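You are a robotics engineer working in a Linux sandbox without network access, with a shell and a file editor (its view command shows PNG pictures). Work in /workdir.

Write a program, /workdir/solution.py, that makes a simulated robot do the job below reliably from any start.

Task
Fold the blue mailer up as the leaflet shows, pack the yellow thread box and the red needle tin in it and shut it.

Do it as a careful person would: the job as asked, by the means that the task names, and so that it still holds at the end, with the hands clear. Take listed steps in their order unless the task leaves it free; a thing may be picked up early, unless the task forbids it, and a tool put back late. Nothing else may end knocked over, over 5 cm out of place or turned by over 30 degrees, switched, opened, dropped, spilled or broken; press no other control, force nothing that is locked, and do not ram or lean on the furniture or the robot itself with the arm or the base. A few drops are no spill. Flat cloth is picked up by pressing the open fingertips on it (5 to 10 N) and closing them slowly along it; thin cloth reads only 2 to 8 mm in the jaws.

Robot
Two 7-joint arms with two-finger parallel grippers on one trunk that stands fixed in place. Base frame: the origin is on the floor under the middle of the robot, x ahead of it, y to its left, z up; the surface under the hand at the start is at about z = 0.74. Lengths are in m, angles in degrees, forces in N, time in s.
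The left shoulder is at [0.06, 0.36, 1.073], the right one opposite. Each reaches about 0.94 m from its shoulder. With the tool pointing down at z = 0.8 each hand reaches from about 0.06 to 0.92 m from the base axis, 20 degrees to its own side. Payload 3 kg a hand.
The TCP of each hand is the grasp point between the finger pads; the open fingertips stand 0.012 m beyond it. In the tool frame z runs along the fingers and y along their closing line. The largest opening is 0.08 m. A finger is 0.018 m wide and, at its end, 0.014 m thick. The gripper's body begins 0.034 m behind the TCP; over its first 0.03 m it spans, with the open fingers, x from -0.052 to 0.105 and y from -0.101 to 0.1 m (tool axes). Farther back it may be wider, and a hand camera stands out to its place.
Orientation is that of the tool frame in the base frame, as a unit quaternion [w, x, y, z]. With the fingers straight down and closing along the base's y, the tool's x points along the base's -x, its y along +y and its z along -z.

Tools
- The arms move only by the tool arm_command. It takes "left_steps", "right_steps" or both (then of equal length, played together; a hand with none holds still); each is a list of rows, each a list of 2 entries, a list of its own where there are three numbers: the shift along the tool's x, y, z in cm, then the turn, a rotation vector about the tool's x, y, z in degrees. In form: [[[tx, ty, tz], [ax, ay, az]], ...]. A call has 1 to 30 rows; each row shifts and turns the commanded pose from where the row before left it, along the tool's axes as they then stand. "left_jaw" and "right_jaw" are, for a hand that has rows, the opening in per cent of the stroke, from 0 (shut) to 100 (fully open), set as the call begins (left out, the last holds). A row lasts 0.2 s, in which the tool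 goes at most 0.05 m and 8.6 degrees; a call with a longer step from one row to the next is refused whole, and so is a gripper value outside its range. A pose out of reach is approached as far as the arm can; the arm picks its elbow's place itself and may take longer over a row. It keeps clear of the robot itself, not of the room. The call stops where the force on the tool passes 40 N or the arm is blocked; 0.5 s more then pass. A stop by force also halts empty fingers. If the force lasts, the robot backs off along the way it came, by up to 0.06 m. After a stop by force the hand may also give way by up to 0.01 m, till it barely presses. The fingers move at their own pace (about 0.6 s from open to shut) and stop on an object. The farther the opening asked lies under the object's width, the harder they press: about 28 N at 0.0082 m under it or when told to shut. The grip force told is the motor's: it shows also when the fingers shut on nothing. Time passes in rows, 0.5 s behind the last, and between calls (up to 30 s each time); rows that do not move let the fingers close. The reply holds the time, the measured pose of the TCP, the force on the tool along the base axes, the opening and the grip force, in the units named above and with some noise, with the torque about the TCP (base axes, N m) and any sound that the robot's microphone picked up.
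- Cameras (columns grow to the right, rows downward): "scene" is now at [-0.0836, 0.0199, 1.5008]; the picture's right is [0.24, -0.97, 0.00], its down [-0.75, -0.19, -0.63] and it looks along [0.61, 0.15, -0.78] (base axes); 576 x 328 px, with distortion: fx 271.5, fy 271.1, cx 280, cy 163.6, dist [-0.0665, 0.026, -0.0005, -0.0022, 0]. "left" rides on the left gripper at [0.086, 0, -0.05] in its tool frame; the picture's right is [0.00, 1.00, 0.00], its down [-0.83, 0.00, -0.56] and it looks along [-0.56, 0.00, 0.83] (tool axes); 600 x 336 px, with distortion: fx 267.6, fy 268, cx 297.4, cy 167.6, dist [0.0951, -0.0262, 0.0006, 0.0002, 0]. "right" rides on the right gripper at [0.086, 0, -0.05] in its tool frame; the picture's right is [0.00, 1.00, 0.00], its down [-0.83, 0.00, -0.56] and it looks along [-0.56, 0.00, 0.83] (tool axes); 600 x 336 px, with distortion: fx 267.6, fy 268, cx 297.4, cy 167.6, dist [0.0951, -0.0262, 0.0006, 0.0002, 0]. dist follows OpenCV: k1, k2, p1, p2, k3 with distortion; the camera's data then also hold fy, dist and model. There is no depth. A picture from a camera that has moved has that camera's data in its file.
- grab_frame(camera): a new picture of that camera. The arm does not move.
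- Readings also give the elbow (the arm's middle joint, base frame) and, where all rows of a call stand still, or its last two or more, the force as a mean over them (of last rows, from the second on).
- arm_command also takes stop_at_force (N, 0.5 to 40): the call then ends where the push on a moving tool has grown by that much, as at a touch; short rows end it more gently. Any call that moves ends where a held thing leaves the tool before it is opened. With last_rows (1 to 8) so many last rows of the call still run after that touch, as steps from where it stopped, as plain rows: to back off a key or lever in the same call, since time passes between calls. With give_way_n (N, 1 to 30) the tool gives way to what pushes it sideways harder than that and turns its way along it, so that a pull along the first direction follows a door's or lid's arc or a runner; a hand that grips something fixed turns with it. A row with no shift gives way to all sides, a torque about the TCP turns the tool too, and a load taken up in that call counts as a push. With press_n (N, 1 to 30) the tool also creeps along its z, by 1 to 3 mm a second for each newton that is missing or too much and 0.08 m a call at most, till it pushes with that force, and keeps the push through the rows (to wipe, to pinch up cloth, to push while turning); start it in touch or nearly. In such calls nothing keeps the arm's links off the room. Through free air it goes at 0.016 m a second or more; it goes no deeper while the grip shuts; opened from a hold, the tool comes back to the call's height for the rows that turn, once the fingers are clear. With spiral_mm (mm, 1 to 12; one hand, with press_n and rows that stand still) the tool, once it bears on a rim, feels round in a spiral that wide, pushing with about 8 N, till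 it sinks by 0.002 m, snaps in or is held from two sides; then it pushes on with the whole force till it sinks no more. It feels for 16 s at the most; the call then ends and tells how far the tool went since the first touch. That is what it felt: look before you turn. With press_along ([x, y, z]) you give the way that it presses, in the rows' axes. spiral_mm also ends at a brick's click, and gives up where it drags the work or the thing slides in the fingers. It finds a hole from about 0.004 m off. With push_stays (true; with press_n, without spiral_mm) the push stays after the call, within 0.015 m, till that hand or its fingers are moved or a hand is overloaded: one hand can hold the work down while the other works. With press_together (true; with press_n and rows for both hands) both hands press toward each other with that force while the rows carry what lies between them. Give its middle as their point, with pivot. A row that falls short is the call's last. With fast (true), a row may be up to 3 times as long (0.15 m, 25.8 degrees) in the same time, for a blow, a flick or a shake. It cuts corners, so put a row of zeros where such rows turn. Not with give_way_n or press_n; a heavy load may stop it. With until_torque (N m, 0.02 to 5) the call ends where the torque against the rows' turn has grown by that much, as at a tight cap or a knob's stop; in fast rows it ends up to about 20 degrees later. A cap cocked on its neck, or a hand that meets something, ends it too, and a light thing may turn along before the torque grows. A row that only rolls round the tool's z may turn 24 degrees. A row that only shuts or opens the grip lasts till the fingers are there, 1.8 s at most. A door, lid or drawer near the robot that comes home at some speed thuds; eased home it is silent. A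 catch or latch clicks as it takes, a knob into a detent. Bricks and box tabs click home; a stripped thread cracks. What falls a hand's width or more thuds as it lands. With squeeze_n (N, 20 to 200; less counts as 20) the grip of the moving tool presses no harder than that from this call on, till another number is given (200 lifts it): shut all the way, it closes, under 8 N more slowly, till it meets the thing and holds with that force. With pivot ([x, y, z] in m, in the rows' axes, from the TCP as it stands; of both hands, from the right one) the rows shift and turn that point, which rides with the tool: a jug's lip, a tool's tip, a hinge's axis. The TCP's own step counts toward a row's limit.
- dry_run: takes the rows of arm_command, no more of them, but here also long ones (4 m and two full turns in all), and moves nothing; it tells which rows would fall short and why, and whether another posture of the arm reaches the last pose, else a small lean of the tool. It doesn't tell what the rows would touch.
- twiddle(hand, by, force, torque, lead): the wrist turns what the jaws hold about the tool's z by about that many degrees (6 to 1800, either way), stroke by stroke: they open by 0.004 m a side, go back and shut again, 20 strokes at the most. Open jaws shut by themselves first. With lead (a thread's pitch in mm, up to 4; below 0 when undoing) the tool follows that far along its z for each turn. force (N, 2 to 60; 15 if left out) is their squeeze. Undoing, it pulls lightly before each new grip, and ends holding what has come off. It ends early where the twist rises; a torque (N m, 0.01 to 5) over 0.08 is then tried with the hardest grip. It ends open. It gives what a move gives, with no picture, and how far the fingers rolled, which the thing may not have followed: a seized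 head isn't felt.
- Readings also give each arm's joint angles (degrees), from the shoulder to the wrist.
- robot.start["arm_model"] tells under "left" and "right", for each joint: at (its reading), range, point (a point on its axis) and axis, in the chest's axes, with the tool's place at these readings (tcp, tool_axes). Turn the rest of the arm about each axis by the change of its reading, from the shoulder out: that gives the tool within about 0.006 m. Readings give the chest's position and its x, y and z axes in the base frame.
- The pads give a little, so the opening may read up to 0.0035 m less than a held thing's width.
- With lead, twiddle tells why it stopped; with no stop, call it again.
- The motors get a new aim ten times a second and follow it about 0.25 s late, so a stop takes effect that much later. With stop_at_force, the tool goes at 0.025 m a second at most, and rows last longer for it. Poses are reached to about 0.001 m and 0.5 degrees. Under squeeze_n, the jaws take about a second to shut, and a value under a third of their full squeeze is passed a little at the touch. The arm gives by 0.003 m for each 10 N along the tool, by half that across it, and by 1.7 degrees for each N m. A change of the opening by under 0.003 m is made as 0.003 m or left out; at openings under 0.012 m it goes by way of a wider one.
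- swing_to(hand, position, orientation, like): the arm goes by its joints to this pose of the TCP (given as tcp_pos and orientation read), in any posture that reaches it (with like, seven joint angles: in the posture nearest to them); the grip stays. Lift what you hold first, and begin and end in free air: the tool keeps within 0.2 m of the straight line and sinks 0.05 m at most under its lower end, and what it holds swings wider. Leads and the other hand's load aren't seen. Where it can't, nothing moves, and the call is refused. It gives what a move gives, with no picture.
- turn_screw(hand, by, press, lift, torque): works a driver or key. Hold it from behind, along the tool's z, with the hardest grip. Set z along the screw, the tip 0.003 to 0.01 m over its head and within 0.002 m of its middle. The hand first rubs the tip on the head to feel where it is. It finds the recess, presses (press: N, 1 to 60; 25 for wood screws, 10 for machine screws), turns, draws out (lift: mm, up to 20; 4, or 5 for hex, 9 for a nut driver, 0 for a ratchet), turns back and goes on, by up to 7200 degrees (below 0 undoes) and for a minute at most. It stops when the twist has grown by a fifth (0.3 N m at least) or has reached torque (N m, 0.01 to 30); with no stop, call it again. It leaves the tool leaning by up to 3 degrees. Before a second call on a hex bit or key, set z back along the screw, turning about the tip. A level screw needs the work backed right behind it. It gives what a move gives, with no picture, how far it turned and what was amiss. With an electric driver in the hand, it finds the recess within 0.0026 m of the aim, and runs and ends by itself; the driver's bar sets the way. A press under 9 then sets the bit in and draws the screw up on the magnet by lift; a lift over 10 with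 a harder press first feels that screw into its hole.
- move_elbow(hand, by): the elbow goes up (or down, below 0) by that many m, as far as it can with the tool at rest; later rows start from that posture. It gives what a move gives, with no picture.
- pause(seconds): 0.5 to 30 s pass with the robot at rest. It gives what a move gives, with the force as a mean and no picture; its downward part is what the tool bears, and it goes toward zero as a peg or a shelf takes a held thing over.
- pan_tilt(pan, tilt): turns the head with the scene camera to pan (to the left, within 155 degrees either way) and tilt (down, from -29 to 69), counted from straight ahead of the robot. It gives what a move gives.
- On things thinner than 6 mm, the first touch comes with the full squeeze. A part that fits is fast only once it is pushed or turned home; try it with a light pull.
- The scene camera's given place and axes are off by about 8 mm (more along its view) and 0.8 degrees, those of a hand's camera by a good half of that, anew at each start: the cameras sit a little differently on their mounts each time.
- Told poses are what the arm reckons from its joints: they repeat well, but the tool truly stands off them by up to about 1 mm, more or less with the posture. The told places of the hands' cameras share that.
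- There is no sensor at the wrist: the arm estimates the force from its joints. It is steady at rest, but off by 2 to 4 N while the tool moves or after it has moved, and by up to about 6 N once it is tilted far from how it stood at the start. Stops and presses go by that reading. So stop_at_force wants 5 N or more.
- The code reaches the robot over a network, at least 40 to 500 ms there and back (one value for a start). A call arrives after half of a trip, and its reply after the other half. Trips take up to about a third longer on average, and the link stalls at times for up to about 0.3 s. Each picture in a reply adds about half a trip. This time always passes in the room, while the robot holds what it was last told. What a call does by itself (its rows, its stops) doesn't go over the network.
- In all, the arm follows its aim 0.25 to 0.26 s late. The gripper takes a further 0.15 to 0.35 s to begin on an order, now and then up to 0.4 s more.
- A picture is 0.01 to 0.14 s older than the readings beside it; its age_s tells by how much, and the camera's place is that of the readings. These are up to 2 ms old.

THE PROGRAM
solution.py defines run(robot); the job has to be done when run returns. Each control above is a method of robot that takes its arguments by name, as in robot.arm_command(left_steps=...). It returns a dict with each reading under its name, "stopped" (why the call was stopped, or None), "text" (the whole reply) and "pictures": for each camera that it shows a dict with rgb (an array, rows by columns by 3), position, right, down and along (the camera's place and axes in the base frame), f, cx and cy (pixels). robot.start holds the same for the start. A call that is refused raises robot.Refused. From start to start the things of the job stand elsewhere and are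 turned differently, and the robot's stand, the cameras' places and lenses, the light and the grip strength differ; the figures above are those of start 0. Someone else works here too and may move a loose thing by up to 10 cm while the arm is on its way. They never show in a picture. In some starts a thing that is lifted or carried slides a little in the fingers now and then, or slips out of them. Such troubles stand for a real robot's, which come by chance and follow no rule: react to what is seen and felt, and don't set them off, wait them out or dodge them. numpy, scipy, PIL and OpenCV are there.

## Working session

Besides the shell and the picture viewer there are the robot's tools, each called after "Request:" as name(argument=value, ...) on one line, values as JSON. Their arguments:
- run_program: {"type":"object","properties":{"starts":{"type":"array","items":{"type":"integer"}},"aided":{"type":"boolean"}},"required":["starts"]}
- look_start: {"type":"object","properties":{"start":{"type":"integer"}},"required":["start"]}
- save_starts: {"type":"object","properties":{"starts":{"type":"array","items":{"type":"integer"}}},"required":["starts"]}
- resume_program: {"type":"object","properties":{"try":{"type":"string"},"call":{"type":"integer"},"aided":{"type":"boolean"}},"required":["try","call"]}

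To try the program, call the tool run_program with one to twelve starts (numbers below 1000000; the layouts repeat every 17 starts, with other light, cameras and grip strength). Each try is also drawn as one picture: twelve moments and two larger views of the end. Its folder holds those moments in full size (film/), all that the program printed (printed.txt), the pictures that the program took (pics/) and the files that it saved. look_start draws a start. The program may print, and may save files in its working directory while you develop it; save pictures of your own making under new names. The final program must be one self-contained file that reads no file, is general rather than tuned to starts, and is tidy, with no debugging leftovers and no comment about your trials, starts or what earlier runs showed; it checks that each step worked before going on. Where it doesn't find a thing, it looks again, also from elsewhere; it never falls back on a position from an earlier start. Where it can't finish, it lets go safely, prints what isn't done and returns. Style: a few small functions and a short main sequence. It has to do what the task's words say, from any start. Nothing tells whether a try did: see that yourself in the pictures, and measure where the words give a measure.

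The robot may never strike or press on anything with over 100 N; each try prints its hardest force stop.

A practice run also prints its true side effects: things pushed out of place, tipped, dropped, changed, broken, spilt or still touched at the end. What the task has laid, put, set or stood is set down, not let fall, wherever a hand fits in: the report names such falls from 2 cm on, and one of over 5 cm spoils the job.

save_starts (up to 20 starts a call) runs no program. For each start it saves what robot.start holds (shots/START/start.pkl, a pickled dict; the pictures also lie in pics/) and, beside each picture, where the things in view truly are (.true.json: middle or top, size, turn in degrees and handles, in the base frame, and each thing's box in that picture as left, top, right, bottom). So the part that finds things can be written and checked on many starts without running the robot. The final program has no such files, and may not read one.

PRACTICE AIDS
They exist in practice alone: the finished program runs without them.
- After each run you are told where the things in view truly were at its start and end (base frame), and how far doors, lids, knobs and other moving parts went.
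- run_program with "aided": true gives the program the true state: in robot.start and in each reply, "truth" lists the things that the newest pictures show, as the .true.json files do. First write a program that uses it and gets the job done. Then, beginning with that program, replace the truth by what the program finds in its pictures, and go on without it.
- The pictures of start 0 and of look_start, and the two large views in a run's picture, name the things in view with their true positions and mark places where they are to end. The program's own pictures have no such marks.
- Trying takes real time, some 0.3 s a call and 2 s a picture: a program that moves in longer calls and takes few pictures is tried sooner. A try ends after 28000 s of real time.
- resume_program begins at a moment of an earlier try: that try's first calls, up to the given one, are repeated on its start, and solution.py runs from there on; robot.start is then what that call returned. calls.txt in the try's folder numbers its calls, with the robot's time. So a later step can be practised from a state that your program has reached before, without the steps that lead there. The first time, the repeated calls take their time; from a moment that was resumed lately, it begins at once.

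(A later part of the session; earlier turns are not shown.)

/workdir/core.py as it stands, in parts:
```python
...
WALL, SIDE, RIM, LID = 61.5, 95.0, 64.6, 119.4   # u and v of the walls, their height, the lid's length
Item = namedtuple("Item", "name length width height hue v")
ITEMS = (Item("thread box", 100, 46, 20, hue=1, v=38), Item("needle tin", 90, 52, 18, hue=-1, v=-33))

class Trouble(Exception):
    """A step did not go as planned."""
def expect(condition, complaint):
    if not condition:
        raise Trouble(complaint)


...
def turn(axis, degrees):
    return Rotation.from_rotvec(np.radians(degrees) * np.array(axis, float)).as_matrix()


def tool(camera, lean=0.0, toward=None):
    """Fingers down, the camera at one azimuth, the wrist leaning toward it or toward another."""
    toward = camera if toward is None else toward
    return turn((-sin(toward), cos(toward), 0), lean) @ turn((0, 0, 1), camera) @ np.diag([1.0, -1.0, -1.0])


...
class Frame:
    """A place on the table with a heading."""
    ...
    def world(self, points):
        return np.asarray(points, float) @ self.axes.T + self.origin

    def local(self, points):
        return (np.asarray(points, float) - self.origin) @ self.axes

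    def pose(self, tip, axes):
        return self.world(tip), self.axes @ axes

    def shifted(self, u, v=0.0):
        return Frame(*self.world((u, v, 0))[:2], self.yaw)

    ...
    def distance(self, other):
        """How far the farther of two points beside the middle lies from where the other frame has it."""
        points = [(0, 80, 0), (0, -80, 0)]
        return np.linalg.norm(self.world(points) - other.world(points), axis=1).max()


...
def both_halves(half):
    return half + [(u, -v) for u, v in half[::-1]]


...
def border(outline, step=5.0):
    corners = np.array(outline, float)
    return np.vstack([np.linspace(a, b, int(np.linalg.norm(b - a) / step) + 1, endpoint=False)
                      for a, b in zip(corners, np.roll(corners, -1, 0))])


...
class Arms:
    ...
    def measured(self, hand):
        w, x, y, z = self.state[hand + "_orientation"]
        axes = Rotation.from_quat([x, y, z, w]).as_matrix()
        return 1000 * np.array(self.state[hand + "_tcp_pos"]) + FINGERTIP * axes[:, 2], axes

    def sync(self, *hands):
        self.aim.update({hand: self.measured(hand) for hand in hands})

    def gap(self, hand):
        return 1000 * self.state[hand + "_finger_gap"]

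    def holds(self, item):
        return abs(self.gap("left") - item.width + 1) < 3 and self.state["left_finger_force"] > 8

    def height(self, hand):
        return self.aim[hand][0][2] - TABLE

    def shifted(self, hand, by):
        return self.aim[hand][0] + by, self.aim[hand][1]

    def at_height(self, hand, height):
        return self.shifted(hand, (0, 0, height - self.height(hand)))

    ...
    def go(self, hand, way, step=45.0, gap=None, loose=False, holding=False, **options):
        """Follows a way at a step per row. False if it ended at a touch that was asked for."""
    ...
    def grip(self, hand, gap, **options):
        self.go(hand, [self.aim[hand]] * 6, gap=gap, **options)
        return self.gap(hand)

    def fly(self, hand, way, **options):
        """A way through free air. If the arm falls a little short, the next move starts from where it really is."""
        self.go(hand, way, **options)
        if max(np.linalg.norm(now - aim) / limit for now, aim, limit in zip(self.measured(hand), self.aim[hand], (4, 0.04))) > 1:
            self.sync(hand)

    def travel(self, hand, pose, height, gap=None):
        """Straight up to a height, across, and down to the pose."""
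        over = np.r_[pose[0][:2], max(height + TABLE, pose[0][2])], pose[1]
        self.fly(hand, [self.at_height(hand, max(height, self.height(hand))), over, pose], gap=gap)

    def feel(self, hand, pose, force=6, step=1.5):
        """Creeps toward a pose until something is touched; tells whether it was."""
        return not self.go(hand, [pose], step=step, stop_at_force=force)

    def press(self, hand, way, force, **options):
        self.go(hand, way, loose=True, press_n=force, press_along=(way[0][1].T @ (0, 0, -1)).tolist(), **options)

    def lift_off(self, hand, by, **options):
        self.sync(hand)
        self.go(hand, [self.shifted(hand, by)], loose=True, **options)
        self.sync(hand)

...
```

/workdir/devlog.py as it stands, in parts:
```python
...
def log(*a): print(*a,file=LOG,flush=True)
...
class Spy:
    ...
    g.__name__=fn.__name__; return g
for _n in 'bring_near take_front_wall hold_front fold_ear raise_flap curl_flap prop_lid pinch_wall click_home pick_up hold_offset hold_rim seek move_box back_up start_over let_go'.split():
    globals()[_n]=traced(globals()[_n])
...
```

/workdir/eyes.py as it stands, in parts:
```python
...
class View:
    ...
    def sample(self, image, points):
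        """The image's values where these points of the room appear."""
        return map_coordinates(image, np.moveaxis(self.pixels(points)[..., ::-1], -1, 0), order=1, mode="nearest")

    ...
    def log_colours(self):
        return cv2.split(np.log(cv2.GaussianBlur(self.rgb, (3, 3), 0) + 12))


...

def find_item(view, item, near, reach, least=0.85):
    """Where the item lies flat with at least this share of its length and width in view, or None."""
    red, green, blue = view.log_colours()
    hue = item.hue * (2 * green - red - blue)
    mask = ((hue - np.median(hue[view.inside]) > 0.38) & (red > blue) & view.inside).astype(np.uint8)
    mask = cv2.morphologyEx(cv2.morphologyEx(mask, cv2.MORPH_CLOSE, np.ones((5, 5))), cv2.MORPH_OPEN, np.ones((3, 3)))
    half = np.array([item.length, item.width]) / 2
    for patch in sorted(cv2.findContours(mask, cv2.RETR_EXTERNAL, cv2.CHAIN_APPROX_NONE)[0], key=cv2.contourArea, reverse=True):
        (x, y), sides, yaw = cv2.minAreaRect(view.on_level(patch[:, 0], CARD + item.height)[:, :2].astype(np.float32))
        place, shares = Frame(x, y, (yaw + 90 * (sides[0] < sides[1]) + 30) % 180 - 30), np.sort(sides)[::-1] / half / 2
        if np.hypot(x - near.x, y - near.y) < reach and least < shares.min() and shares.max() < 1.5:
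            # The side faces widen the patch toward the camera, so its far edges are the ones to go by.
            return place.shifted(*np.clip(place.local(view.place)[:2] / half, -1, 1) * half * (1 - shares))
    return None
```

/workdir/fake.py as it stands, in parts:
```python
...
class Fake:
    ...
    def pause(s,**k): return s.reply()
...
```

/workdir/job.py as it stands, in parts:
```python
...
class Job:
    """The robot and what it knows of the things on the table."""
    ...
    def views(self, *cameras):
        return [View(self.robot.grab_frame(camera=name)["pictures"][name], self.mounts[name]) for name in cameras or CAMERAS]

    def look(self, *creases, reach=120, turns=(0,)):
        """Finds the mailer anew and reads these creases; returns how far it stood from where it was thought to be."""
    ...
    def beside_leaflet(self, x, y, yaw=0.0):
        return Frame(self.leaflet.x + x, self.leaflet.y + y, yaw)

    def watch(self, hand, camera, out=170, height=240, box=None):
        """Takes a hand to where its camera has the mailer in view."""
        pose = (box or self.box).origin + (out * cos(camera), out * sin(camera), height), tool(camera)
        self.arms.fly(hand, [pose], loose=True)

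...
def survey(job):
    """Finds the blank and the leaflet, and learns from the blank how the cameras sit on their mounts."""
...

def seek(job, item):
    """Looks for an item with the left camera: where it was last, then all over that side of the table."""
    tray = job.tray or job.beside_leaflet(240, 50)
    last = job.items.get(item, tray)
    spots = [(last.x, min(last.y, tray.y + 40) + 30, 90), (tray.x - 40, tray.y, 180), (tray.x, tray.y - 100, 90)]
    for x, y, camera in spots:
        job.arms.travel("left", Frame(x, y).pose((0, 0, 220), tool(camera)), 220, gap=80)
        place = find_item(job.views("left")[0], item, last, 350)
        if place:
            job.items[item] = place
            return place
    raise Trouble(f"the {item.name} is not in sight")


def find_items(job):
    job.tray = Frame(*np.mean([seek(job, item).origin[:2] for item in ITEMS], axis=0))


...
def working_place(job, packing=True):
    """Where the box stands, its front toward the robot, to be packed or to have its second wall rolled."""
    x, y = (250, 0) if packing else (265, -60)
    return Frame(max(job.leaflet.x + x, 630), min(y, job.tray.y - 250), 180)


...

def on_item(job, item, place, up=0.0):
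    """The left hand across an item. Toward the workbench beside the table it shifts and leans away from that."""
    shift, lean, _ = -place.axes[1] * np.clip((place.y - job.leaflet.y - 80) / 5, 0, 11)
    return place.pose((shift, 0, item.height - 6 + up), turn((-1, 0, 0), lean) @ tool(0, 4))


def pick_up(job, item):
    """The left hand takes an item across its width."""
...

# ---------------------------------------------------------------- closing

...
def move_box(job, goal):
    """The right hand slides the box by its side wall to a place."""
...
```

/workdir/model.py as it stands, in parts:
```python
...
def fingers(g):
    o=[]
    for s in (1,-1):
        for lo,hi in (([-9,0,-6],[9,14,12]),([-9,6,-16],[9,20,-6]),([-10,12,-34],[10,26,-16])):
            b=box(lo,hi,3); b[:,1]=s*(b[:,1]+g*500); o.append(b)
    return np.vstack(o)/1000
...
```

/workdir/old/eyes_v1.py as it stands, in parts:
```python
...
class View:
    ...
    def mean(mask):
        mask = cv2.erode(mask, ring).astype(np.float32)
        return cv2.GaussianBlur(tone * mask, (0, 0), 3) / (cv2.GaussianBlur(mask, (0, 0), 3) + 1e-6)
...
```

```bash
cd /workdir && cat > sheet.py <<'E'
import sys
from PIL import Image, ImageDraw
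names=sys.argv[1:]; W=Image.new('RGB',(1200,336*((len(names)+1)//2)))
for i,n in enumerate(names):
    d,f=n.split(':'); im=Image.open(f'runs/{d}/pics/{f}.png').convert('RGB'); ImageDraw.Draw(im).text((4,4),n,fill='white'); W.paste(im,(600*(i%2),336*(i//2)))
W.save('a.png')
E
ls runs/082_start202/pics | grep png | tail -52 | head -30 | tr '\n' ' '; d=082_start209; python sheet.py $d:265_scene $d:267_right $d:266_left $d:273_left $d:287_scene $d:289_right $d:288_left $d:301_scene
```

```text
170_scene.png 171_left.png 172_right.png 177_scene.png 178_left.png 179_right.png 198_scene.png 199_left.png 200_right.png 228_scene.png 229_left.png 230_right.png 232_left.png 234_left.png 239_scene.png 240_left.png 241_right.png 242_left.png 250_left.png 253_left.png 255_left.png 271_scene.png 272_left.png 273_right.png 275_left.png 277_scene.png 278_left.png 279_right.png 287_scene.png 288_left.png 
```

View /workdir/a.png

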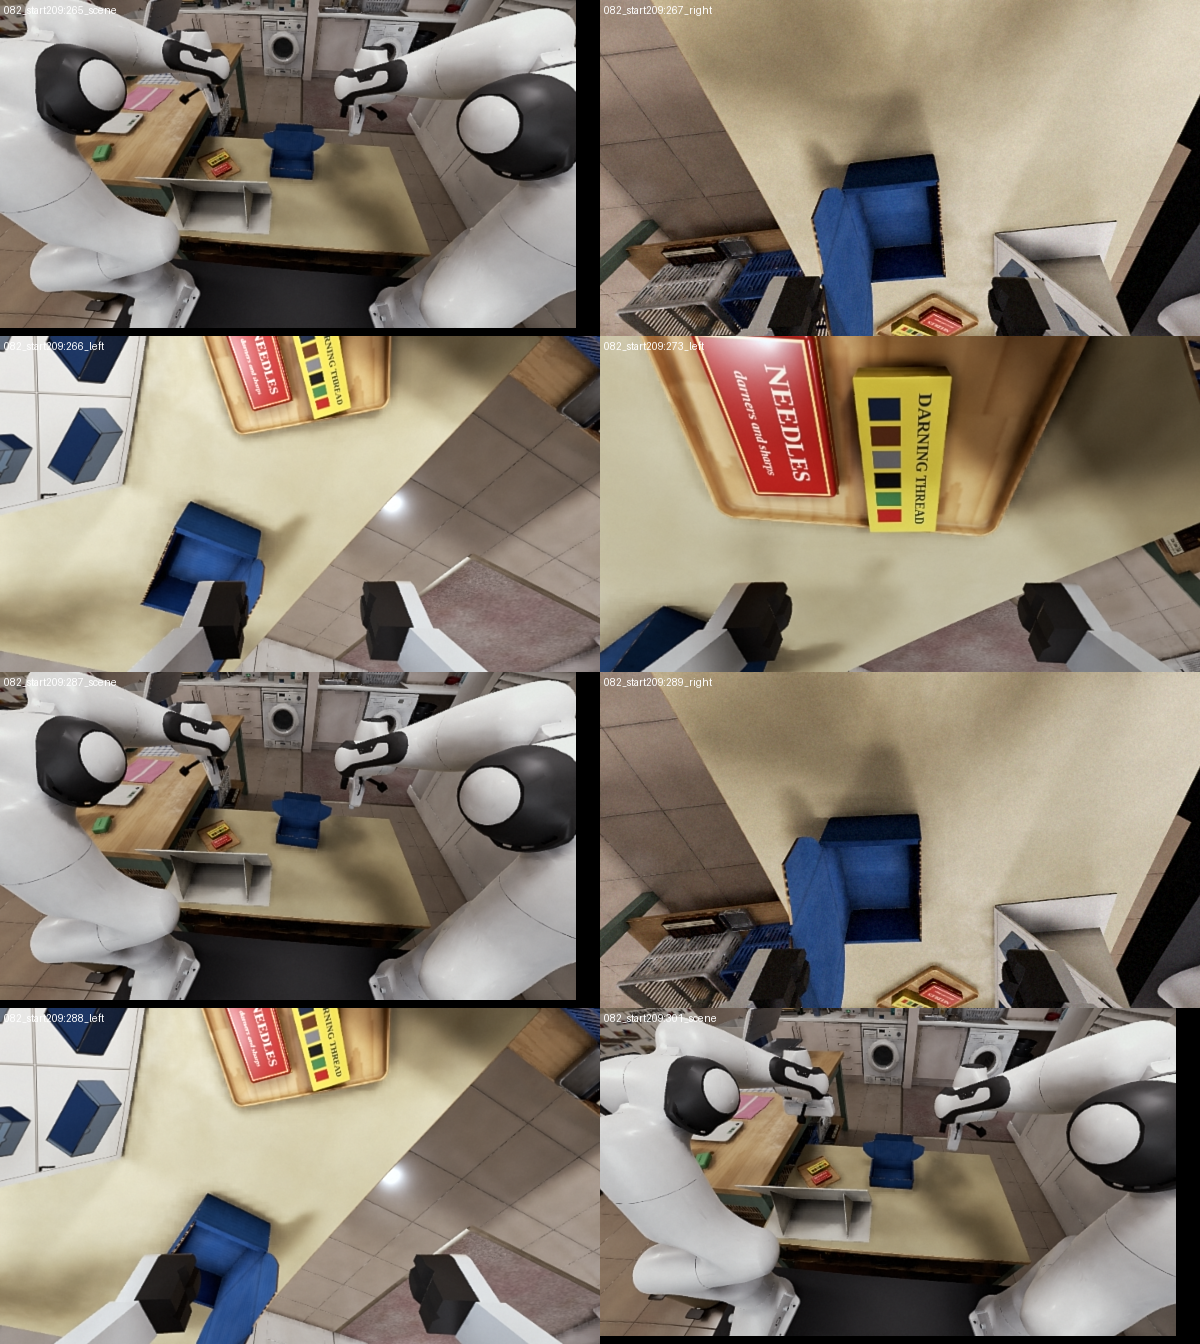

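```bash
cd /workdir && cat > t_pick.py <<'E'
def rel(job,item,tag):
    spy=job.robot; spy.things={}; job.views('left'); t=spy.things.get('yellow thread box' if item.hue>0 else 'red needle tin')
    tip,ax=job.arms.measured('left')
    log('REL',tag,t and f"{(1000*np.array(t['centre'])-tip)@ax} tilt {t['tilt']} at {t['centre']} yaw {t['yaw']}",f'gap {job.arms.gap("left"):.1f} F {job.arms.state["left_finger_force"]}')
def run(robot):
    SPY[0]=Spy(robot); job=Job(SPY[0]); arms=job.arms
    survey(job); find_items(job)
    B=job.beside_leaflet(250,-260,180); job.watch('right',270,250,280,B)
    for item in ITEMS:
        try:
            pick_up(job,item); rel(job,item,'grip')
            at=lambda u,z,v=item.v: B.pose((u,v,z),tool(0,4))
            arms.go("left", [arms.at_height("left", 45), at(20, 45, -230), at(20, 100, -190), at(20, 100), at(6, 92)], holding=True)
            rel(job,item,'over'); job.robot.pause(seconds=2); arms.go('left',[at(0,92)],holding=True); rel(job,item,'over2')
            arms.feel('left',at(0,13),step=5); rel(job,item,'down')
        except Trouble as e:
            rel(job,item,'TROUBLE '+str(e)[:60])
        arms.grip('left',70); arms.sync('left'); arms.go('left',[arms.at_height('left',150)]); rel(job,item,'end')
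E
cat core.py eyes.py job.py devlog.py t_pick.py > solution.py
```

```text
(no output)
```

Request:
run_program(starts=[202,209,211], aided=true)

```text
start 202: the program ran to its end; ended at 64 s after 44 calls; force stops 0; side effects: none; picture: runs/083_start202/film.png
truly, at the start (base frame, m): blue mailer middle [0.602, -0.197, 0.741], turned 99.0 degrees; yellow thread box middle [0.534, 0.206, 0.754], turned 72.0 degrees; blue mailer inside top [0.598, -0.198, 0.743], turned 99.0 degrees; red needle tin middle [0.62, 0.182, 0.753], turned 79.0 degrees; posting tray middle [0.577, 0.194, 0.746], turned 75.0 degrees; mailer leaflet middle [0.341, 0.179, 0.873], turned 90.0 degrees; blue mailer left outer wall middle [0.623, -0.325, 0.741], turned to 0.0 degrees (shut 90.0, open 0.0); blue mailer left back ear middle [0.531, -0.333, 0.741], turned to 0.0 degrees (shut 90.0, open 0.0); blue mailer right inner wall middle [0.569, 0.0, 0.741], turned to 0.0 degrees (shut 90.0, open 0.0); blue mailer back wall middle [0.51, -0.212, 0.741], turned to -0.0 degrees (shut 90.0, open 0.0); blue mailer left wall top middle [0.629, -0.36, 0.741], turned to 0.0 degrees (shut 90.0, open 0.0); blue mailer left front ear middle [0.712, -0.303, 0.741], turned to -0.0 degrees (shut 90.0, open 0.0); blue mailer left inner wall middle [0.634, -0.393, 0.741], turned to 0.0 degrees (shut 90.0, open 0.0); blue mailer front wall middle [0.693, -0.182, 0.741], turned to 0.0 degrees (shut 90.0, open 0.0); blue mailer right wall top middle [0.575, -0.034, 0.741], turned to 0.0 degrees (shut 90.0, open 0.0); blue mailer left lid wing middle [0.437, -0.336, 0.741], turned to 0.0 degrees (shut 90.0, open 0.0)
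truly, at the end (base frame, m): blue mailer middle [0.602, -0.197, 0.742], turned 99.0 degrees; yellow thread box middle [0.591, -0.116, 0.753], turned -180.0 degrees; blue mailer inside top [0.598, -0.198, 0.743], turned 99.0 degrees; red needle tin middle [0.553, 0.198, 0.753], turned 75.0 degrees; posting tray middle [0.577, 0.194, 0.746], turned 75.0 degrees; blue mailer right inner wall middle [0.569, 0.0, 0.742], turned to -0.0 degrees (shut 90.0, open 0.0); blue mailer right wall top middle [0.575, -0.034, 0.742], turned to -0.0 degrees (shut 90.0, open 0.0); mailer leaflet middle [0.341, 0.179, 0.873], turned 90.0 degrees; blue mailer left outer wall middle [0.623, -0.325, 0.742], turned to 0.0 degrees (shut 90.0, open 0.0); blue mailer left wall top middle [0.629, -0.36, 0.742], turned to -0.0 degrees (shut 90.0, open 0.0); blue mailer right front ear middle [0.672, -0.061, 0.742], turned to 0.0 degrees (shut 90.0, open 0.0); blue mailer left back ear middle [0.531, -0.333, 0.742], turned to 0.0 degrees (shut 90.0, open 0.0); blue mailer left inner wall middle [0.634, -0.393, 0.742], turned to -0.0 degrees (shut 90.0, open 0.0); blue mailer right outer wall middle [0.581, -0.069, 0.742], turned to 0.0 degrees (shut 90.0, open 0.0); blue mailer left front ear middle [0.712, -0.303, 0.742], turned to -0.0 degrees (shut 90.0, open 0.0); blue mailer back wall middle [0.51, -0.212, 0.741], turned to -0.0 degrees (shut 90.0, open 0.0)
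truly, parts that move: blue mailer left outer wall turns from 90 (shut) to 0 (open) degrees: 0 at the start, 0 to 0 on the way, 0 at the end; blue mailer left back ear turns from 90 (shut) to 0 (open) degrees: 0 at the start, 0 to 0 on the way, 0 at the end; blue mailer right inner wall turns from 90 (shut) to 0 (open) degrees: 0 at the start, 0 to 0 on the way, -0 at the end; blue mailer back wall turns from 90 (shut) to 0 (open) degrees: -0 at the start, -0 to -0 on the way, -0 at the end; blue mailer left wall top turns from 90 (shut) to 0 (open) degrees: 0 at the start, 0 to 0 on the way, -0 at the end; blue mailer left front ear turns from 90 (shut) to 0 (open) degrees: -0 at the start, -0 to -0 on the way, -0 at the end; blue mailer left inner wall turns from 90 (shut) to 0 (open) degrees: 0 at the start, 0 to 0 on the way, -0 at the end; blue mailer front wall turns from 90 (shut) to 0 (open) degrees: 0 at the start, 0 to 0 on the way, 0 at the end

start 209: the program ran to its end; ended at 81 s after 52 calls; force stops 0; side effects: none; picture: runs/083_start209/film.png
truly, at the start (base frame, m): blue mailer middle [0.69, -0.123, 0.741], turned 72.0 degrees; yellow thread box middle [0.657, 0.392, 0.754], turned -53.0 degrees; blue mailer inside top [0.686, -0.121, 0.743], turned 72.0 degrees; red needle tin middle [0.588, 0.334, 0.753], turned -46.0 degrees; mailer leaflet middle [0.373, 0.285, 0.873], turned 92.0 degrees; blue mailer left back ear middle [0.565, -0.211, 0.741], turned to 0.0 degrees (shut 90.0, open 0.0); blue mailer back wall middle [0.602, -0.094, 0.741], turned to -0.0 degrees (shut 90.0, open 0.0); blue mailer left lid wing middle [0.48, -0.171, 0.741], turned to 0.0 degrees (shut 90.0, open 0.0); blue mailer lid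 middle [0.515, -0.066, 0.741], turned to -0.0 degrees (shut 90.0, open 0.0); blue mailer left outer wall middle [0.65, -0.246, 0.741], turned to 0.0 degrees (shut 90.0, open 0.0); blue mailer left wall top middle [0.639, -0.28, 0.741], turned to 0.0 degrees (shut 90.0, open 0.0); blue mailer left inner wall middle [0.629, -0.312, 0.741], turned to 0.0 degrees (shut 90.0, open 0.0); blue mailer tuck flap middle [0.431, -0.039, 0.741], turned to -0.0 degrees (shut 90.0, open 0.0); blue mailer left front ear middle [0.74, -0.267, 0.741], turned to -0.0 degrees (shut 90.0, open 0.0); blue mailer right back ear middle [0.641, 0.022, 0.741], turned to 0.0 degrees (shut 90.0, open 0.0); blue mailer right lid wing middle [0.548, 0.039, 0.741], turned to 0.0 degrees (shut 90.0, open 0.0)
truly, at the end (base frame, m): blue mailer middle [0.69, -0.123, 0.742], turned 72.0 degrees; yellow thread box middle [0.624, -0.01, 0.753], turned 1.0 degrees; blue mailer inside top [0.686, -0.122, 0.743], turned 72.0 degrees; red needle tin middle [0.633, 0.064, 0.751], turned 1.0 degrees; blue mailer right back ear middle [0.641, 0.022, 0.741], turned to -0.0 degrees (shut 90.0, open 0.0); blue mailer right lid wing middle [0.548, 0.039, 0.742], turned to 0.0 degrees (shut 90.0, open 0.0); blue mailer right wall top middle [0.741, 0.034, 0.742], turned to 0.0 degrees (shut 90.0, open 0.0); blue mailer right outer wall middle [0.73, 0.001, 0.742], turned to -0.0 degrees (shut 90.0, open 0.0); blue mailer right inner wall middle [0.752, 0.067, 0.742], turned to 0.0 degrees (shut 90.0, open 0.0); blue mailer back wall middle [0.602, -0.094, 0.742], turned to -0.0 degrees (shut 90.0, open 0.0); blue mailer lid middle [0.515, -0.066, 0.741], turned to 0.0 degrees (shut 90.0, open 0.0); blue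 mailer right front ear middle [0.815, -0.035, 0.742], turned to 0.0 degrees (shut 90.0, open 0.0); blue mailer tuck flap middle [0.431, -0.039, 0.741], turned to -0.0 degrees (shut 90.0, open 0.0); blue mailer left outer wall middle [0.65, -0.247, 0.742], turned to 0.0 degrees (shut 90.0, open 0.0); blue mailer left back ear middle [0.565, -0.211, 0.742], turned to 0.0 degrees (shut 90.0, open 0.0); blue mailer left wall top middle [0.639, -0.28, 0.742], turned to -0.0 degrees (shut 90.0, open 0.0)
truly, parts that move: blue mailer left back ear turns from 90 (shut) to 0 (open) degrees: 0 at the start, 0 to 0 on the way, 0 at the end; blue mailer back wall turns from 90 (shut) to 0 (open) degrees: -0 at the start, -0 to -0 on the way, -0 at the end; blue mailer left lid wing turns from 90 (shut) to 0 (open) degrees: 0 at the start, 0 to 0 on the way, 0 at the end; blue mailer lid turns from 90 (shut) to 0 (open) degrees: -0 at the start, -0 to -0 on the way, 0 at the end; blue mailer left outer wall turns from 90 (shut) to 0 (open) degrees: 0 at the start, 0 to 0 on the way, 0 at the end; blue mailer left wall top turns from 90 (shut) to 0 (open) degrees: 0 at the start, 0 to 0 on the way, -0 at the end; blue mailer left inner wall turns from 90 (shut) to 0 (open) degrees: 0 at the start, 0 to 0 on the way, -0 at the end; blue mailer tuck flap turns from 90 (shut) to 0 (open) degrees: -0 at the start, -0 to -0 on the way, -0 at the end

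start 211: the program ran to its end; ended at 80 s after 52 calls; force stops 0; side effects: none; picture: runs/083_start211/film.png
truly, at the start (base frame, m): blue mailer middle [0.628, -0.319, 0.741], turned 103.0 degrees; yellow thread box middle [0.629, 0.098, 0.754], turned -96.0 degrees; blue mailer inside top [0.624, -0.32, 0.743], turned 103.0 degrees; red needle tin middle [0.539, 0.103, 0.753], turned -89.0 degrees; blue mailer back wall middle [0.537, -0.341, 0.741], turned to -0.0 degrees (shut 90.0, open 0.0); blue mailer lid middle [0.449, -0.362, 0.741], turned to -0.0 degrees (shut 90.0, open 0.0); blue mailer left back ear middle [0.567, -0.459, 0.741], turned to 0.0 degrees (shut 90.0, open 0.0); blue mailer left lid wing middle [0.473, -0.47, 0.741], turned to 0.0 degrees (shut 90.0, open 0.0); blue mailer right back ear middle [0.511, -0.221, 0.741], turned to 0.0 degrees (shut 90.0, open 0.0); blue mailer right lid wing middle [0.422, -0.255, 0.741], turned to 0.0 degrees (shut 90.0, open 0.0); blue mailer tuck flap middle [0.363, -0.382, 0.741], turned to -0.0 degrees (shut 90.0, open 0.0); posting tray middle [0.584, 0.101, 0.746], turned -93.0 degrees; blue mailer left outer wall middle [0.658, -0.446, 0.741], turned to 0.0 degrees (shut 90.0, open 0.0); blue mailer right outer wall middle [0.598, -0.193, 0.741], turned to 0.0 degrees (shut 90.0, open 0.0); blue mailer left wall top middle [0.666, -0.48, 0.741], turned to 0.0 degrees (shut 90.0, open 0.0); blue mailer front wall middle [0.718, -0.298, 0.741], turned to 0.0 degrees (shut 90.0, open 0.0)
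truly, at the end (base frame, m): blue mailer middle [0.628, -0.319, 0.741], turned 103.0 degrees; yellow thread box middle [0.574, -0.21, 0.753], turned 0.0 degrees; blue mailer inside top [0.624, -0.32, 0.743], turned 103.0 degrees; red needle tin middle [0.578, -0.138, 0.752], turned 0.0 degrees; blue mailer right inner wall middle [0.582, -0.125, 0.741], turned to 0.0 degrees (shut 90.0, open 0.0); blue mailer right wall top middle [0.59, -0.159, 0.741], turned to -0.0 degrees (shut 90.0, open 0.0); blue mailer right outer wall middle [0.598, -0.193, 0.741], turned to -0.0 degrees (shut 90.0, open 0.0); blue mailer right back ear middle [0.511, -0.221, 0.741], turned to -0.0 degrees (shut 90.0, open 0.0); blue mailer right front ear middle [0.689, -0.179, 0.742], turned to 0.0 degrees (shut 90.0, open 0.0); blue mailer right lid wing middle [0.422, -0.255, 0.742], turned to 0.0 degrees (shut 90.0, open 0.0); blue mailer back wall middle [0.538, -0.341, 0.741], turned to 0.0 degrees (shut 90.0, open 0.0); blue mailer front wall middle [0.718, -0.298, 0.742], turned to 0.0 degrees (shut 90.0, open 0.0); posting tray middle [0.584, 0.101, 0.746], turned -93.0 degrees; blue mailer left back ear middle [0.567, -0.46, 0.742], turned to 0.0 degrees (shut 90.0, open 0.0); blue mailer lid middle [0.449, -0.362, 0.741], turned to -0.0 degrees (shut 90.0, open 0.0); blue mailer left outer wall middle [0.658, -0.446, 0.741], turned to 0.0 degrees (shut 90.0, open 0.0)
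truly, parts that move: blue mailer back wall turns from 90 (shut) to 0 (open) degrees: -0 at the start, -0 to -0 on the way, 0 at the end; blue mailer lid turns from 90 (shut) to 0 (open) degrees: -0 at the start, -0 to -0 on the way, -0 at the end; blue mailer left back ear turns from 90 (shut) to 0 (open) degrees: 0 at the start, 0 to 0 on the way, 0 at the end; blue mailer left lid wing turns from 90 (shut) to 0 (open) degrees: 0 at the start, 0 to 0 on the way, 0 at the end; blue mailer right back ear turns from 90 (shut) to 0 (open) degrees: 0 at the start, 0 to 0 on the way, -0 at the end; blue mailer right lid wing turns from 90 (shut) to 0 (open) degrees: 0 at the start, 0 to 0 on the way, 0 at the end; blue mailer tuck flap turns from 90 (shut) to 0 (open) degrees: -0 at the start, -0 to -0 on the way, -0 at the end; blue mailer left outer wall turns from 90 (shut) to 0 (open) degrees: 0 at the start, 0 to 0 on the way, 0 at the end
```

```bash
cd /workdir; for d in runs/083_start*; do echo $d; grep -E 'REL|STOP|TROUBLE' $d/log.txt | cut -c1-200; done
```

```text
runs/083_start202
REL grip [ 2.7  0.2 -0.2] tilt 0 at [0.536, 0.205, 0.754] yaw 71.0 gap 44.5 F 19.5
REL over [ 2.7  0.4 -0.2] tilt 0 at [0.584, -0.116, 0.832] yaw 180.0 gap 44.5 F 19.6
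REL over2 [ 2.5  0.6 -0.3] tilt 0 at [0.59, -0.116, 0.832] yaw -180.0 gap 44.5 F 19.1
REL down [ 3.1  0.7 -0.1] tilt 0 at [0.591, -0.116, 0.753] yaw -180.0 gap 44.5 F 19.2
REL end [ 11.8   1.2 135.9] tilt 0 at [0.591, -0.116, 0.753] yaw -180.0 gap 69.6 F 0.1
 40   60s L 82.0,371.6,22.7 f-0,-2,5 g69.6  STOP row 23 (left hand): changed by as much as was asked
TROUBLE the hand does not get down to the needle tin
REL TROUBLE the hand does not get down to the needle tin [  0.6 -72.6   9.9] tilt 0 at [0.553, 0.198, 0.753] yaw 75.0 gap 69.6 F 0.0
REL end [  9.4 -72.3 135.8] tilt 0 at [0.553, 0.198, 0.753] yaw 75.0 gap 69.6 F 0.1
runs/083_start209
REL grip [ 0.8 -0.4  0.3] tilt 0 at [0.658, 0.393, 0.754] yaw -53.0 gap 44.8 F 17.6
REL over [ 1.3 -0.9  0.1] tilt 3 at [0.617, -0.009, 0.831] yaw 0.0 gap 44.8 F 17.9
REL over2 [ 0.6 -0.3  0.8] tilt 3 at [0.623, -0.008, 0.831] yaw 0.0 gap 44.8 F 18.1
REL down [ 1.1 -0.3  0.6] tilt 3 at [0.624, -0.008, 0.754] yaw 0.0 gap 44.8 F 17.7
REL end [  9.7  -2.3 136.5] tilt 0 at [0.624, -0.009, 0.753] yaw 0.0 gap 69.6 F 0.1
REL grip [-9.5 -0.6 -0.6] tilt 0 at [0.589, 0.334, 0.753] yaw -46.0 gap 51.4 F 18.8
REL over [-9.5 -0.5 -0.2] tilt 0 at [0.627, 0.062, 0.832] yaw 0.0 gap 51.4 F 18.9
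REL over2 [-9.4 -0.7 -0.2] tilt 0 at [0.632, 0.062, 0.832] yaw 0.0 gap 51.4 F 18.3
REL down [-8.9 -0.5  2.1] tilt 2 at [0.634, 0.062, 0.753] yaw 0.0 gap 51.4 F 18.9
REL end [ -0.    2.1 139.4] tilt 5 at [0.633, 0.064, 0.751] yaw 1.0 gap 70.3 F 0.0
runs/083_start211
REL grip [ 2.8  0.5 -0.2] tilt 0 at [0.632, 0.098, 0.754] yaw -96.0 gap 44.3 F 20.3
REL over [2.8 0.7 0.3] tilt 0 at [0.566, -0.21, 0.832] yaw 0.0 gap 44.3 F 20.8
REL over2 [2.2 0.5 0.4] tilt 0 at [0.572, -0.21, 0.832] yaw 0.0 gap 44.3 F 20.5
REL down [1.8 0.7 0.5] tilt 0 at [0.574, -0.21, 0.753] yaw 0.0 gap 44.3 F 20.2
REL end [ 10.7  -0.8 135. ] tilt 0 at [0.574, -0.21, 0.753] yaw 0.0 gap 70.3 F 0.1
REL grip [-2.9  0.4 -2.4] tilt 0 at [0.541, 0.103, 0.753] yaw -89.0 gap 51.6 F 17.4
REL over [-3.2  0.8 -2.4] tilt 0 at [0.571, -0.138, 0.834] yaw 0.0 gap 51.6 F 18.0
REL over2 [-2.9  0.  -2.3] tilt 0 at [0.577, -0.138, 0.834] yaw 0.0 gap 51.6 F 17.9
REL down [-3.1  0.5 -2.4] tilt 0 at [0.578, -0.138, 0.756] yaw 0.0 gap 51.6 F 17.9
REL end [  6.8   0.2 137.4] tilt 0 at [0.578, -0.138, 0.752] yaw 0.0 gap 69.6 F 0.1
```

```bash
cd /workdir
cp job.py old/job_082.py; cp core.py old/core_082.py; cp eyes.py old/eyes_082.py
python - <<'E'
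s=open('job.py').read()
a=s.index('def seek(job, item):'); b=s.index('def find_items(job):')
s=s[:a]+'''def spot_items(job, near, reach, least=0.85):
    """Notes where the items in the left camera's view lie, and returns those."""
    view, = job.views("left")
    seen = {item: place for item in ITEMS if (place := find_item(view, item, near, reach, least))}
    job.items.update(seen)
    return seen


def seek(job, item):
    """Looks for an item with the left camera: where it was last, then all over that side of the table."""
    tray = job.tray or job.beside_leaflet(240, 50)
    last = job.items.get(item, tray)
    spots = [(last.x, min(last.y, tray.y + 40) + 30, 90), (tray.x - 40, tray.y, 180), (tray.x, tray.y - 100, 90)]
    for x, y, camera in spots:
        job.arms.travel("left", Frame(x, y).pose((0, 0, 220), tool(camera)), 220, gap=80)
        if item in spot_items(job, last, 350):
            return job.items[item]
    raise Trouble(f"the {item.name} is not in sight")


'''+s[b:]
a=s.index('def on_item('); b=s.index('# ---------------------------------------------------------------- closing')
s=s[:a]+'''def on_item(job, place, z):
    """The left hand across an item. Toward the workbench beside the table it shifts and leans away from that."""
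    shift, lean, _ = -place.axes[1] * np.clip((place.y - job.leaflet.y - 80) / 5, 0, 11)
    return place.pose((shift, 0, z), turn((-1, 0, 0), lean) @ tool(0, 4))


def in_box(job, place, z):
    """The left hand across an item in the box, rolled so that its body clears the nearer side wall."""
    return place.pose((0, 0, z), turn((1, 0, 0), 9 * np.sign(job.box.local(place.origin)[1])) @ tool(0, 4))


def beside_box(job, z, v=-260):
    return job.box.pose((20, v, z), tool(0, 4))


def hover(job, item):
    """Brings the left hand over an item and looks again, till the item has stayed where it was."""
    for _ in range(4):
        last = job.items[item]
        job.arms.travel("left", on_item(job, last, 104), 110, gap=80)
        place = spot_items(job, last, 200).get(item) or seek(job, item)
        if np.linalg.norm(place.origin - last.origin) < 15:
            return place
    raise Trouble(f"the {item.name} doesn't stay put")


def make_room(job, item):
    """If the other item leaves a finger no room, drags one of the two away by its top; tells whether it did."""
    arms, place, other = job.arms, job.items[item], ITEMS[1 - ITEMS.index(item)]
    outline = border(both_halves([(-other.length / 2, other.width / 2), (other.length / 2, other.width / 2)]))
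    points = place.local(job.items[other].world(np.c_[outline, 0 * outline[:, 0]]))
    side = np.sign(points[:, 1].mean())
    room = min((side * v for u, v, _ in points if abs(u) < 25), default=np.inf) - item.width / 2
    if room > 29:
        return False
    push = side * min(42 - room, 42) * place.axes[:, 1]
    choices = [(item, -push)] + [(other, push)] * int(room > -6)
    dragged, by = min(choices, key=lambda choice: np.linalg.norm(job.items[choice[0]].origin + choice[1] - job.tray.origin))
    place = hover(job, dragged)
    arms.fly("left", [on_item(job, place, 104)] * 3, gap=0)
    expect(arms.feel("left", on_item(job, place, 12), step=4), f"the {dragged.name} is not under the hand")
    arms.press("left", [arms.aim["left"]] * 4 + [arms.shifted("left", by)], 7, step=4)
    arms.lift_off("left", (0, 0, 40))
    job.items[dragged] = Frame(*(place.origin + by)[:2], place.yaw)
    return True


def take_hold(job, item):
    """Closes the left hand gently on an item that lies between its fingers."""
    arms = job.arms
    arms.go("left", [arms.shifted("left", (0, 0, 1))] * 8, gap=0, squeeze_n=20)
    expect(arms.holds(item), f"the hand missed the {item.name}")


def pick_up(job, item):
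    """The left hand takes an item across its width, as deep as it gets."""
    arms = job.arms
    for _ in range(5):
        seek(job, item)
        place = hover(job, item)
        if not make_room(job, item):
            arms.fly("left", [on_item(job, place, 104)], gap=item.width + 18)
            arms.feel("left", on_item(job, place, 6), force=10, step=4)
            if arms.height("left") < item.height - 2:
                return take_hold(job, item)
    raise Trouble(f"the hand does not get down to the {item.name}")


def put_back(job):
    """Returns whatever the left hand still carries to where it was taken from."""
    for item, place in job.items.items():
        if job.arms.holds(item):
            job.arms.travel("left", beside_box(job, 104), 104)
            job.arms.travel("left", on_item(job, place, 104), 104)
            job.arms.feel("left", on_item(job, place, 6), step=4)


def hold_offset(job, item, hang):
    """How far the held item sticks out toward the camera beyond where it should; it hangs so far below the fingertips."""
    hand = Frame(*job.arms.measured("left")[0][:2], job.box.yaw)
    bottom, reaches = job.arms.height("left") - hang, np.arange(15.0, 90)
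    view, = job.views("left")
    mask = item_mask(view, item).astype(np.float32)
    covered = np.array([view.sample(mask, hand.world([(u, v, bottom) for v in range(-15, 16, 3)])).mean() for u in reaches])
    return max(reaches[covered > 0.5], default=0) - item.length / 2


def look_inside(job, item):
    """Where the item lies in the box, or None. The left hand comes from beside the box or out of it."""
    job.arms.go("left", [job.box.pose((10, item.v / 2, 150), tool(0, 4))], gap=80)
    return spot_items(job, job.box, 75, least=0.6).get(item)


def set_down(job, item, u):
    """Lowers the held item into the box, toward the back wall so that the tuck has room in front of it."""
    arms, middle, back = job.arms, job.box.shifted(u, item.v), job.box.shifted(u - 8, item.v)
    arms.feel("left", in_box(job, middle, 28), step=5)
    expect(arms.height("left") < 45, f"the {item.name} does not go into the box")
    arms.go("left", [in_box(job, back, arms.height("left") + 1)], step=3, holding=True)
    arms.feel("left", in_box(job, back, 9), step=3)
    arms.go("left", [arms.aim["left"]] * 5, gap=item.width + 9, squeeze_n=200)
    arms.go("left", [in_box(job, back, 45), in_box(job, middle, 90)])


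def carry_over(job, item):
    """Takes an item into the box, low over the table till it has to pass the wall."""
    arms = job.arms
    pick_up(job, item)
    job.taken.add(item)
    hang = arms.height("left") - 4
    arms.go("left", [arms.at_height("left", 32 + hang), beside_box(job, 32 + hang, -230)], holding=True)
    expect(job.look() < 25, "the box has moved")
    u = -hold_offset(job, item, hang)
    expect(arms.holds(item) and abs(u) < 22, f"the {item.name} does not sit well in the fingers")
    way = [beside_box(job, 86 + hang, -190), in_box(job, job.box.shifted(u, item.v), 86 + hang)]
    arms.go("left", way, holding=True)
    set_down(job, item, u)


def put_right(job, item, place):
    """Takes an item that has fallen into the box again and lays it in its place, if the fingers get round it."""
    arms, skew = job.arms, (place.yaw - job.box.yaw + 90) % 180 - 90
    place = Frame(place.x, place.y, job.box.yaw + np.clip(skew, -20, 20))
    arms.go("left", [in_box(job, place, 90)] * 2, gap=item.width + 16)
    arms.feel("left", in_box(job, place, 9), step=4)
    if arms.height("left") < 14:
        take_hold(job, item)
        arms.go("left", [in_box(job, place, 30), in_box(job, job.box.shifted(0, item.v), 30)], step=5, holding=True)
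        set_down(job, item, 0)
    else:
        arms.go("left", [in_box(job, place, 90)])


def pack(job, item):
    """Lays an item in the box."""
    if job.box.distance(working_place(job)) > 25:
        move_box(job, working_place(job))
        job.watch("right", 258, 220, 260)
        job.look()
    fallen = None
    if item in job.taken:
        job.arms.travel("left", beside_box(job, 150), 150)
        fallen = look_inside(job, item)
        job.arms.go("left", [beside_box(job, 150)] * (not fallen))
    put_right(job, item, fallen) if fallen else carry_over(job, item)
    expect(look_inside(job, item), f"the {item.name} is not in the box")
    job.arms.go("left", [beside_box(job, 150, -280)])


'''+s[b:]
open('job.py','w').write(s)
s=open('eyes.py').read()
old=s[s.index('def find_item('):s.index('    half = np.array([item.length')]
new='''def item_mask(view, item):
    """The pixels that have the item's colour."""
    red, green, blue = view.log_colours()
    hue = item.hue * (2 * green - red - blue)
    mask = ((hue - np.median(hue[view.inside]) > 0.38) & (red > blue) & view.inside).astype(np.uint8)
    return cv2.morphologyEx(cv2.morphologyEx(mask, cv2.MORPH_CLOSE, np.ones((5, 5))), cv2.MORPH_OPEN, np.ones((3, 3)))


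def find_item(view, item, near, reach, least):
    """Where the item lies flat with at least this share of its length and width in view, or None."""
'''
s=s.replace(old,new)
s=s.replace('''    for patch in sorted(cv2.findContours(mask, cv2.RETR_EXTERNAL, cv2.CHAIN_APPROX_NONE)[0], key=cv2.contourArea, reverse=True):
''','''    patches, _ = cv2.findContours(item_mask(view, item), cv2.RETR_EXTERNAL, cv2.CHAIN_APPROX_NONE)
    for patch in sorted(patches, key=cv2.contourArea, reverse=True):
''')
open('eyes.py','w').write(s)
s=open('core.py').read()
s=s.replace('hue=1, v=38','hue=1, v=42').replace('hue=-1, v=-33','hue=-1, v=-37')
open('core.py','w').write(s)
s=open('devlog.py').read()
s=s.replace('pick_up hold_offset','pick_up make_room set_down put_right put_back hold_offset')
open('devlog.py','w').write(s)
E
python sheet.py 082_start202:239_scene 082_start202:240_left 082_start202:275_left 082_start202:255_left
```

```text
(no output)
```

View /workdir/a.png

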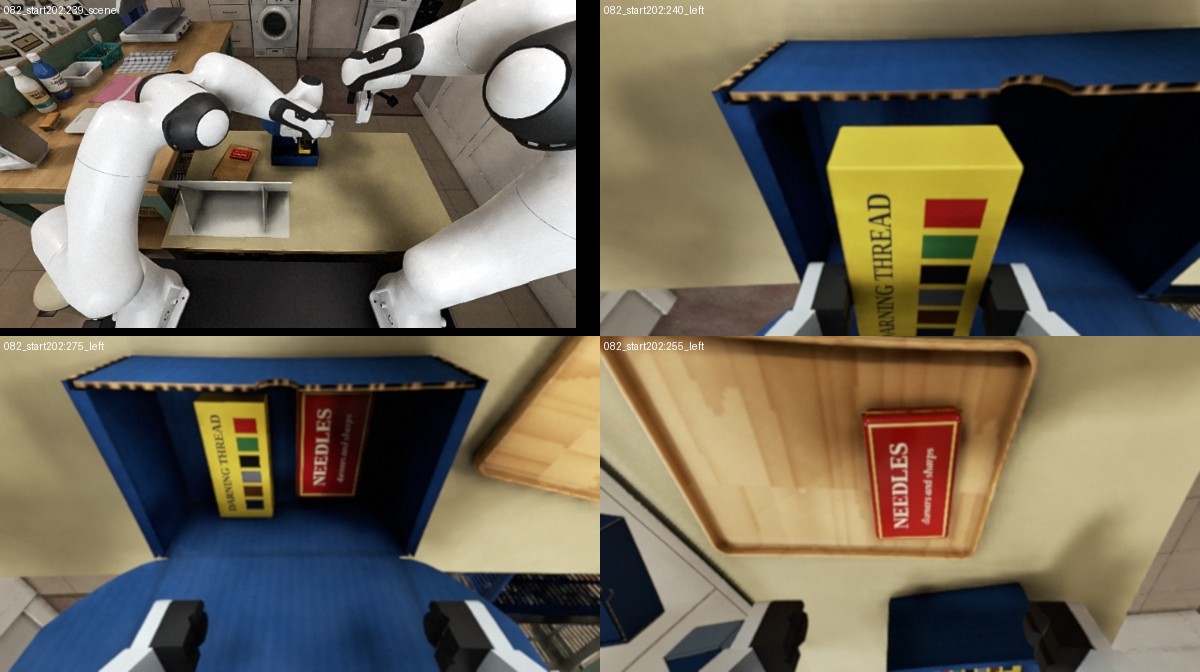

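```bash
cd /workdir && python - <<'E'
s=open('job.py').read()
a=s.index('def put_back('); b=s.index('def hold_offset(')
s=s[:a]+'''def put_back(job):
    """Returns an item that the left hand still carries to where it lay beside the box."""
    arms = job.arms
    for item, place in job.items.items():
        if arms.holds(item) and job.box.local(place.origin)[1] < -SIDE:
            if job.box.local(arms.aim["left"][0])[1] > -200:
                arms.travel("left", beside_box(job, 100, -230), 100)
            arms.travel("left", on_item(job, place, 45), 45)
            arms.feel("left", on_item(job, place, 6), step=4)


'''+s[b:]
open('job.py','w').write(s)
E
cat > t_pick.py <<'E'
def rel(job,item,tag):
    spy=job.robot; spy.things={}; job.views('left'); t=spy.things.get('yellow thread box' if item.hue>0 else 'red needle tin')
    tip,ax=job.arms.measured('left')
    log('REL',tag,t and f"{(1000*np.array(t['centre'])-tip)@ax} tilt {t['tilt']} at {t['centre']} yaw {t['yaw']}",f'gap {job.arms.gap("left"):.1f} F {job.arms.state["left_finger_force"]}', spy.things.get('posting tray',{}).get('centre'))
def run(robot):
    SPY[0]=Spy(robot); job=Job(SPY[0]); arms=job.arms
    survey(job); find_items(job)
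    job.box=B=job.beside_leaflet(250,-260,180); job.watch('right',270,250,280,B)
    k=int(job.leaflet.y/20)%2; mv,ot=ITEMS[k],ITEMS[1-k]
    p=hover(job,mv); by=(job.items[ot].origin-p.origin)*0.38
    rel(job,mv,'before drag by %s'%by)
    arms.fly("left", [on_item(job, p, 104)] * 3, gap=0); arms.feel("left", on_item(job, p, 12), step=4)
    arms.press("left", [arms.aim["left"]] * 4 + [arms.shifted("left", by)], 7, step=4); arms.lift_off("left", (0, 0, 80),gap=80)
    rel(job,mv,'after drag')
    for item in ITEMS:
        try:
            pick_up(job,item); rel(job,item,'grip')
            hang = arms.height("left") - 4
            arms.go("left", [arms.at_height("left", 32 + hang), beside_box(job, 32 + hang, -130)], holding=True)
            hold_offset(job,item,hang); rel(job,item,'beside hang %.1f'%hang)
            arms.go("left", [in_box(job, job.box.shifted(0, item.v), 40)], holding=True)
            arms.feel('left',in_box(job, job.box.shifted(0, item.v), 5),step=5); rel(job,item,'down')
        except Trouble as e:
            rel(job,item,'TROUBLE '+str(e)[:60])
        arms.grip('left',70); arms.sync('left'); arms.go('left',[arms.at_height('left',150)]); job.items[item]=B
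E
cat core.py eyes.py job.py devlog.py t_pick.py > solution.py
```

```text
(no output)
```

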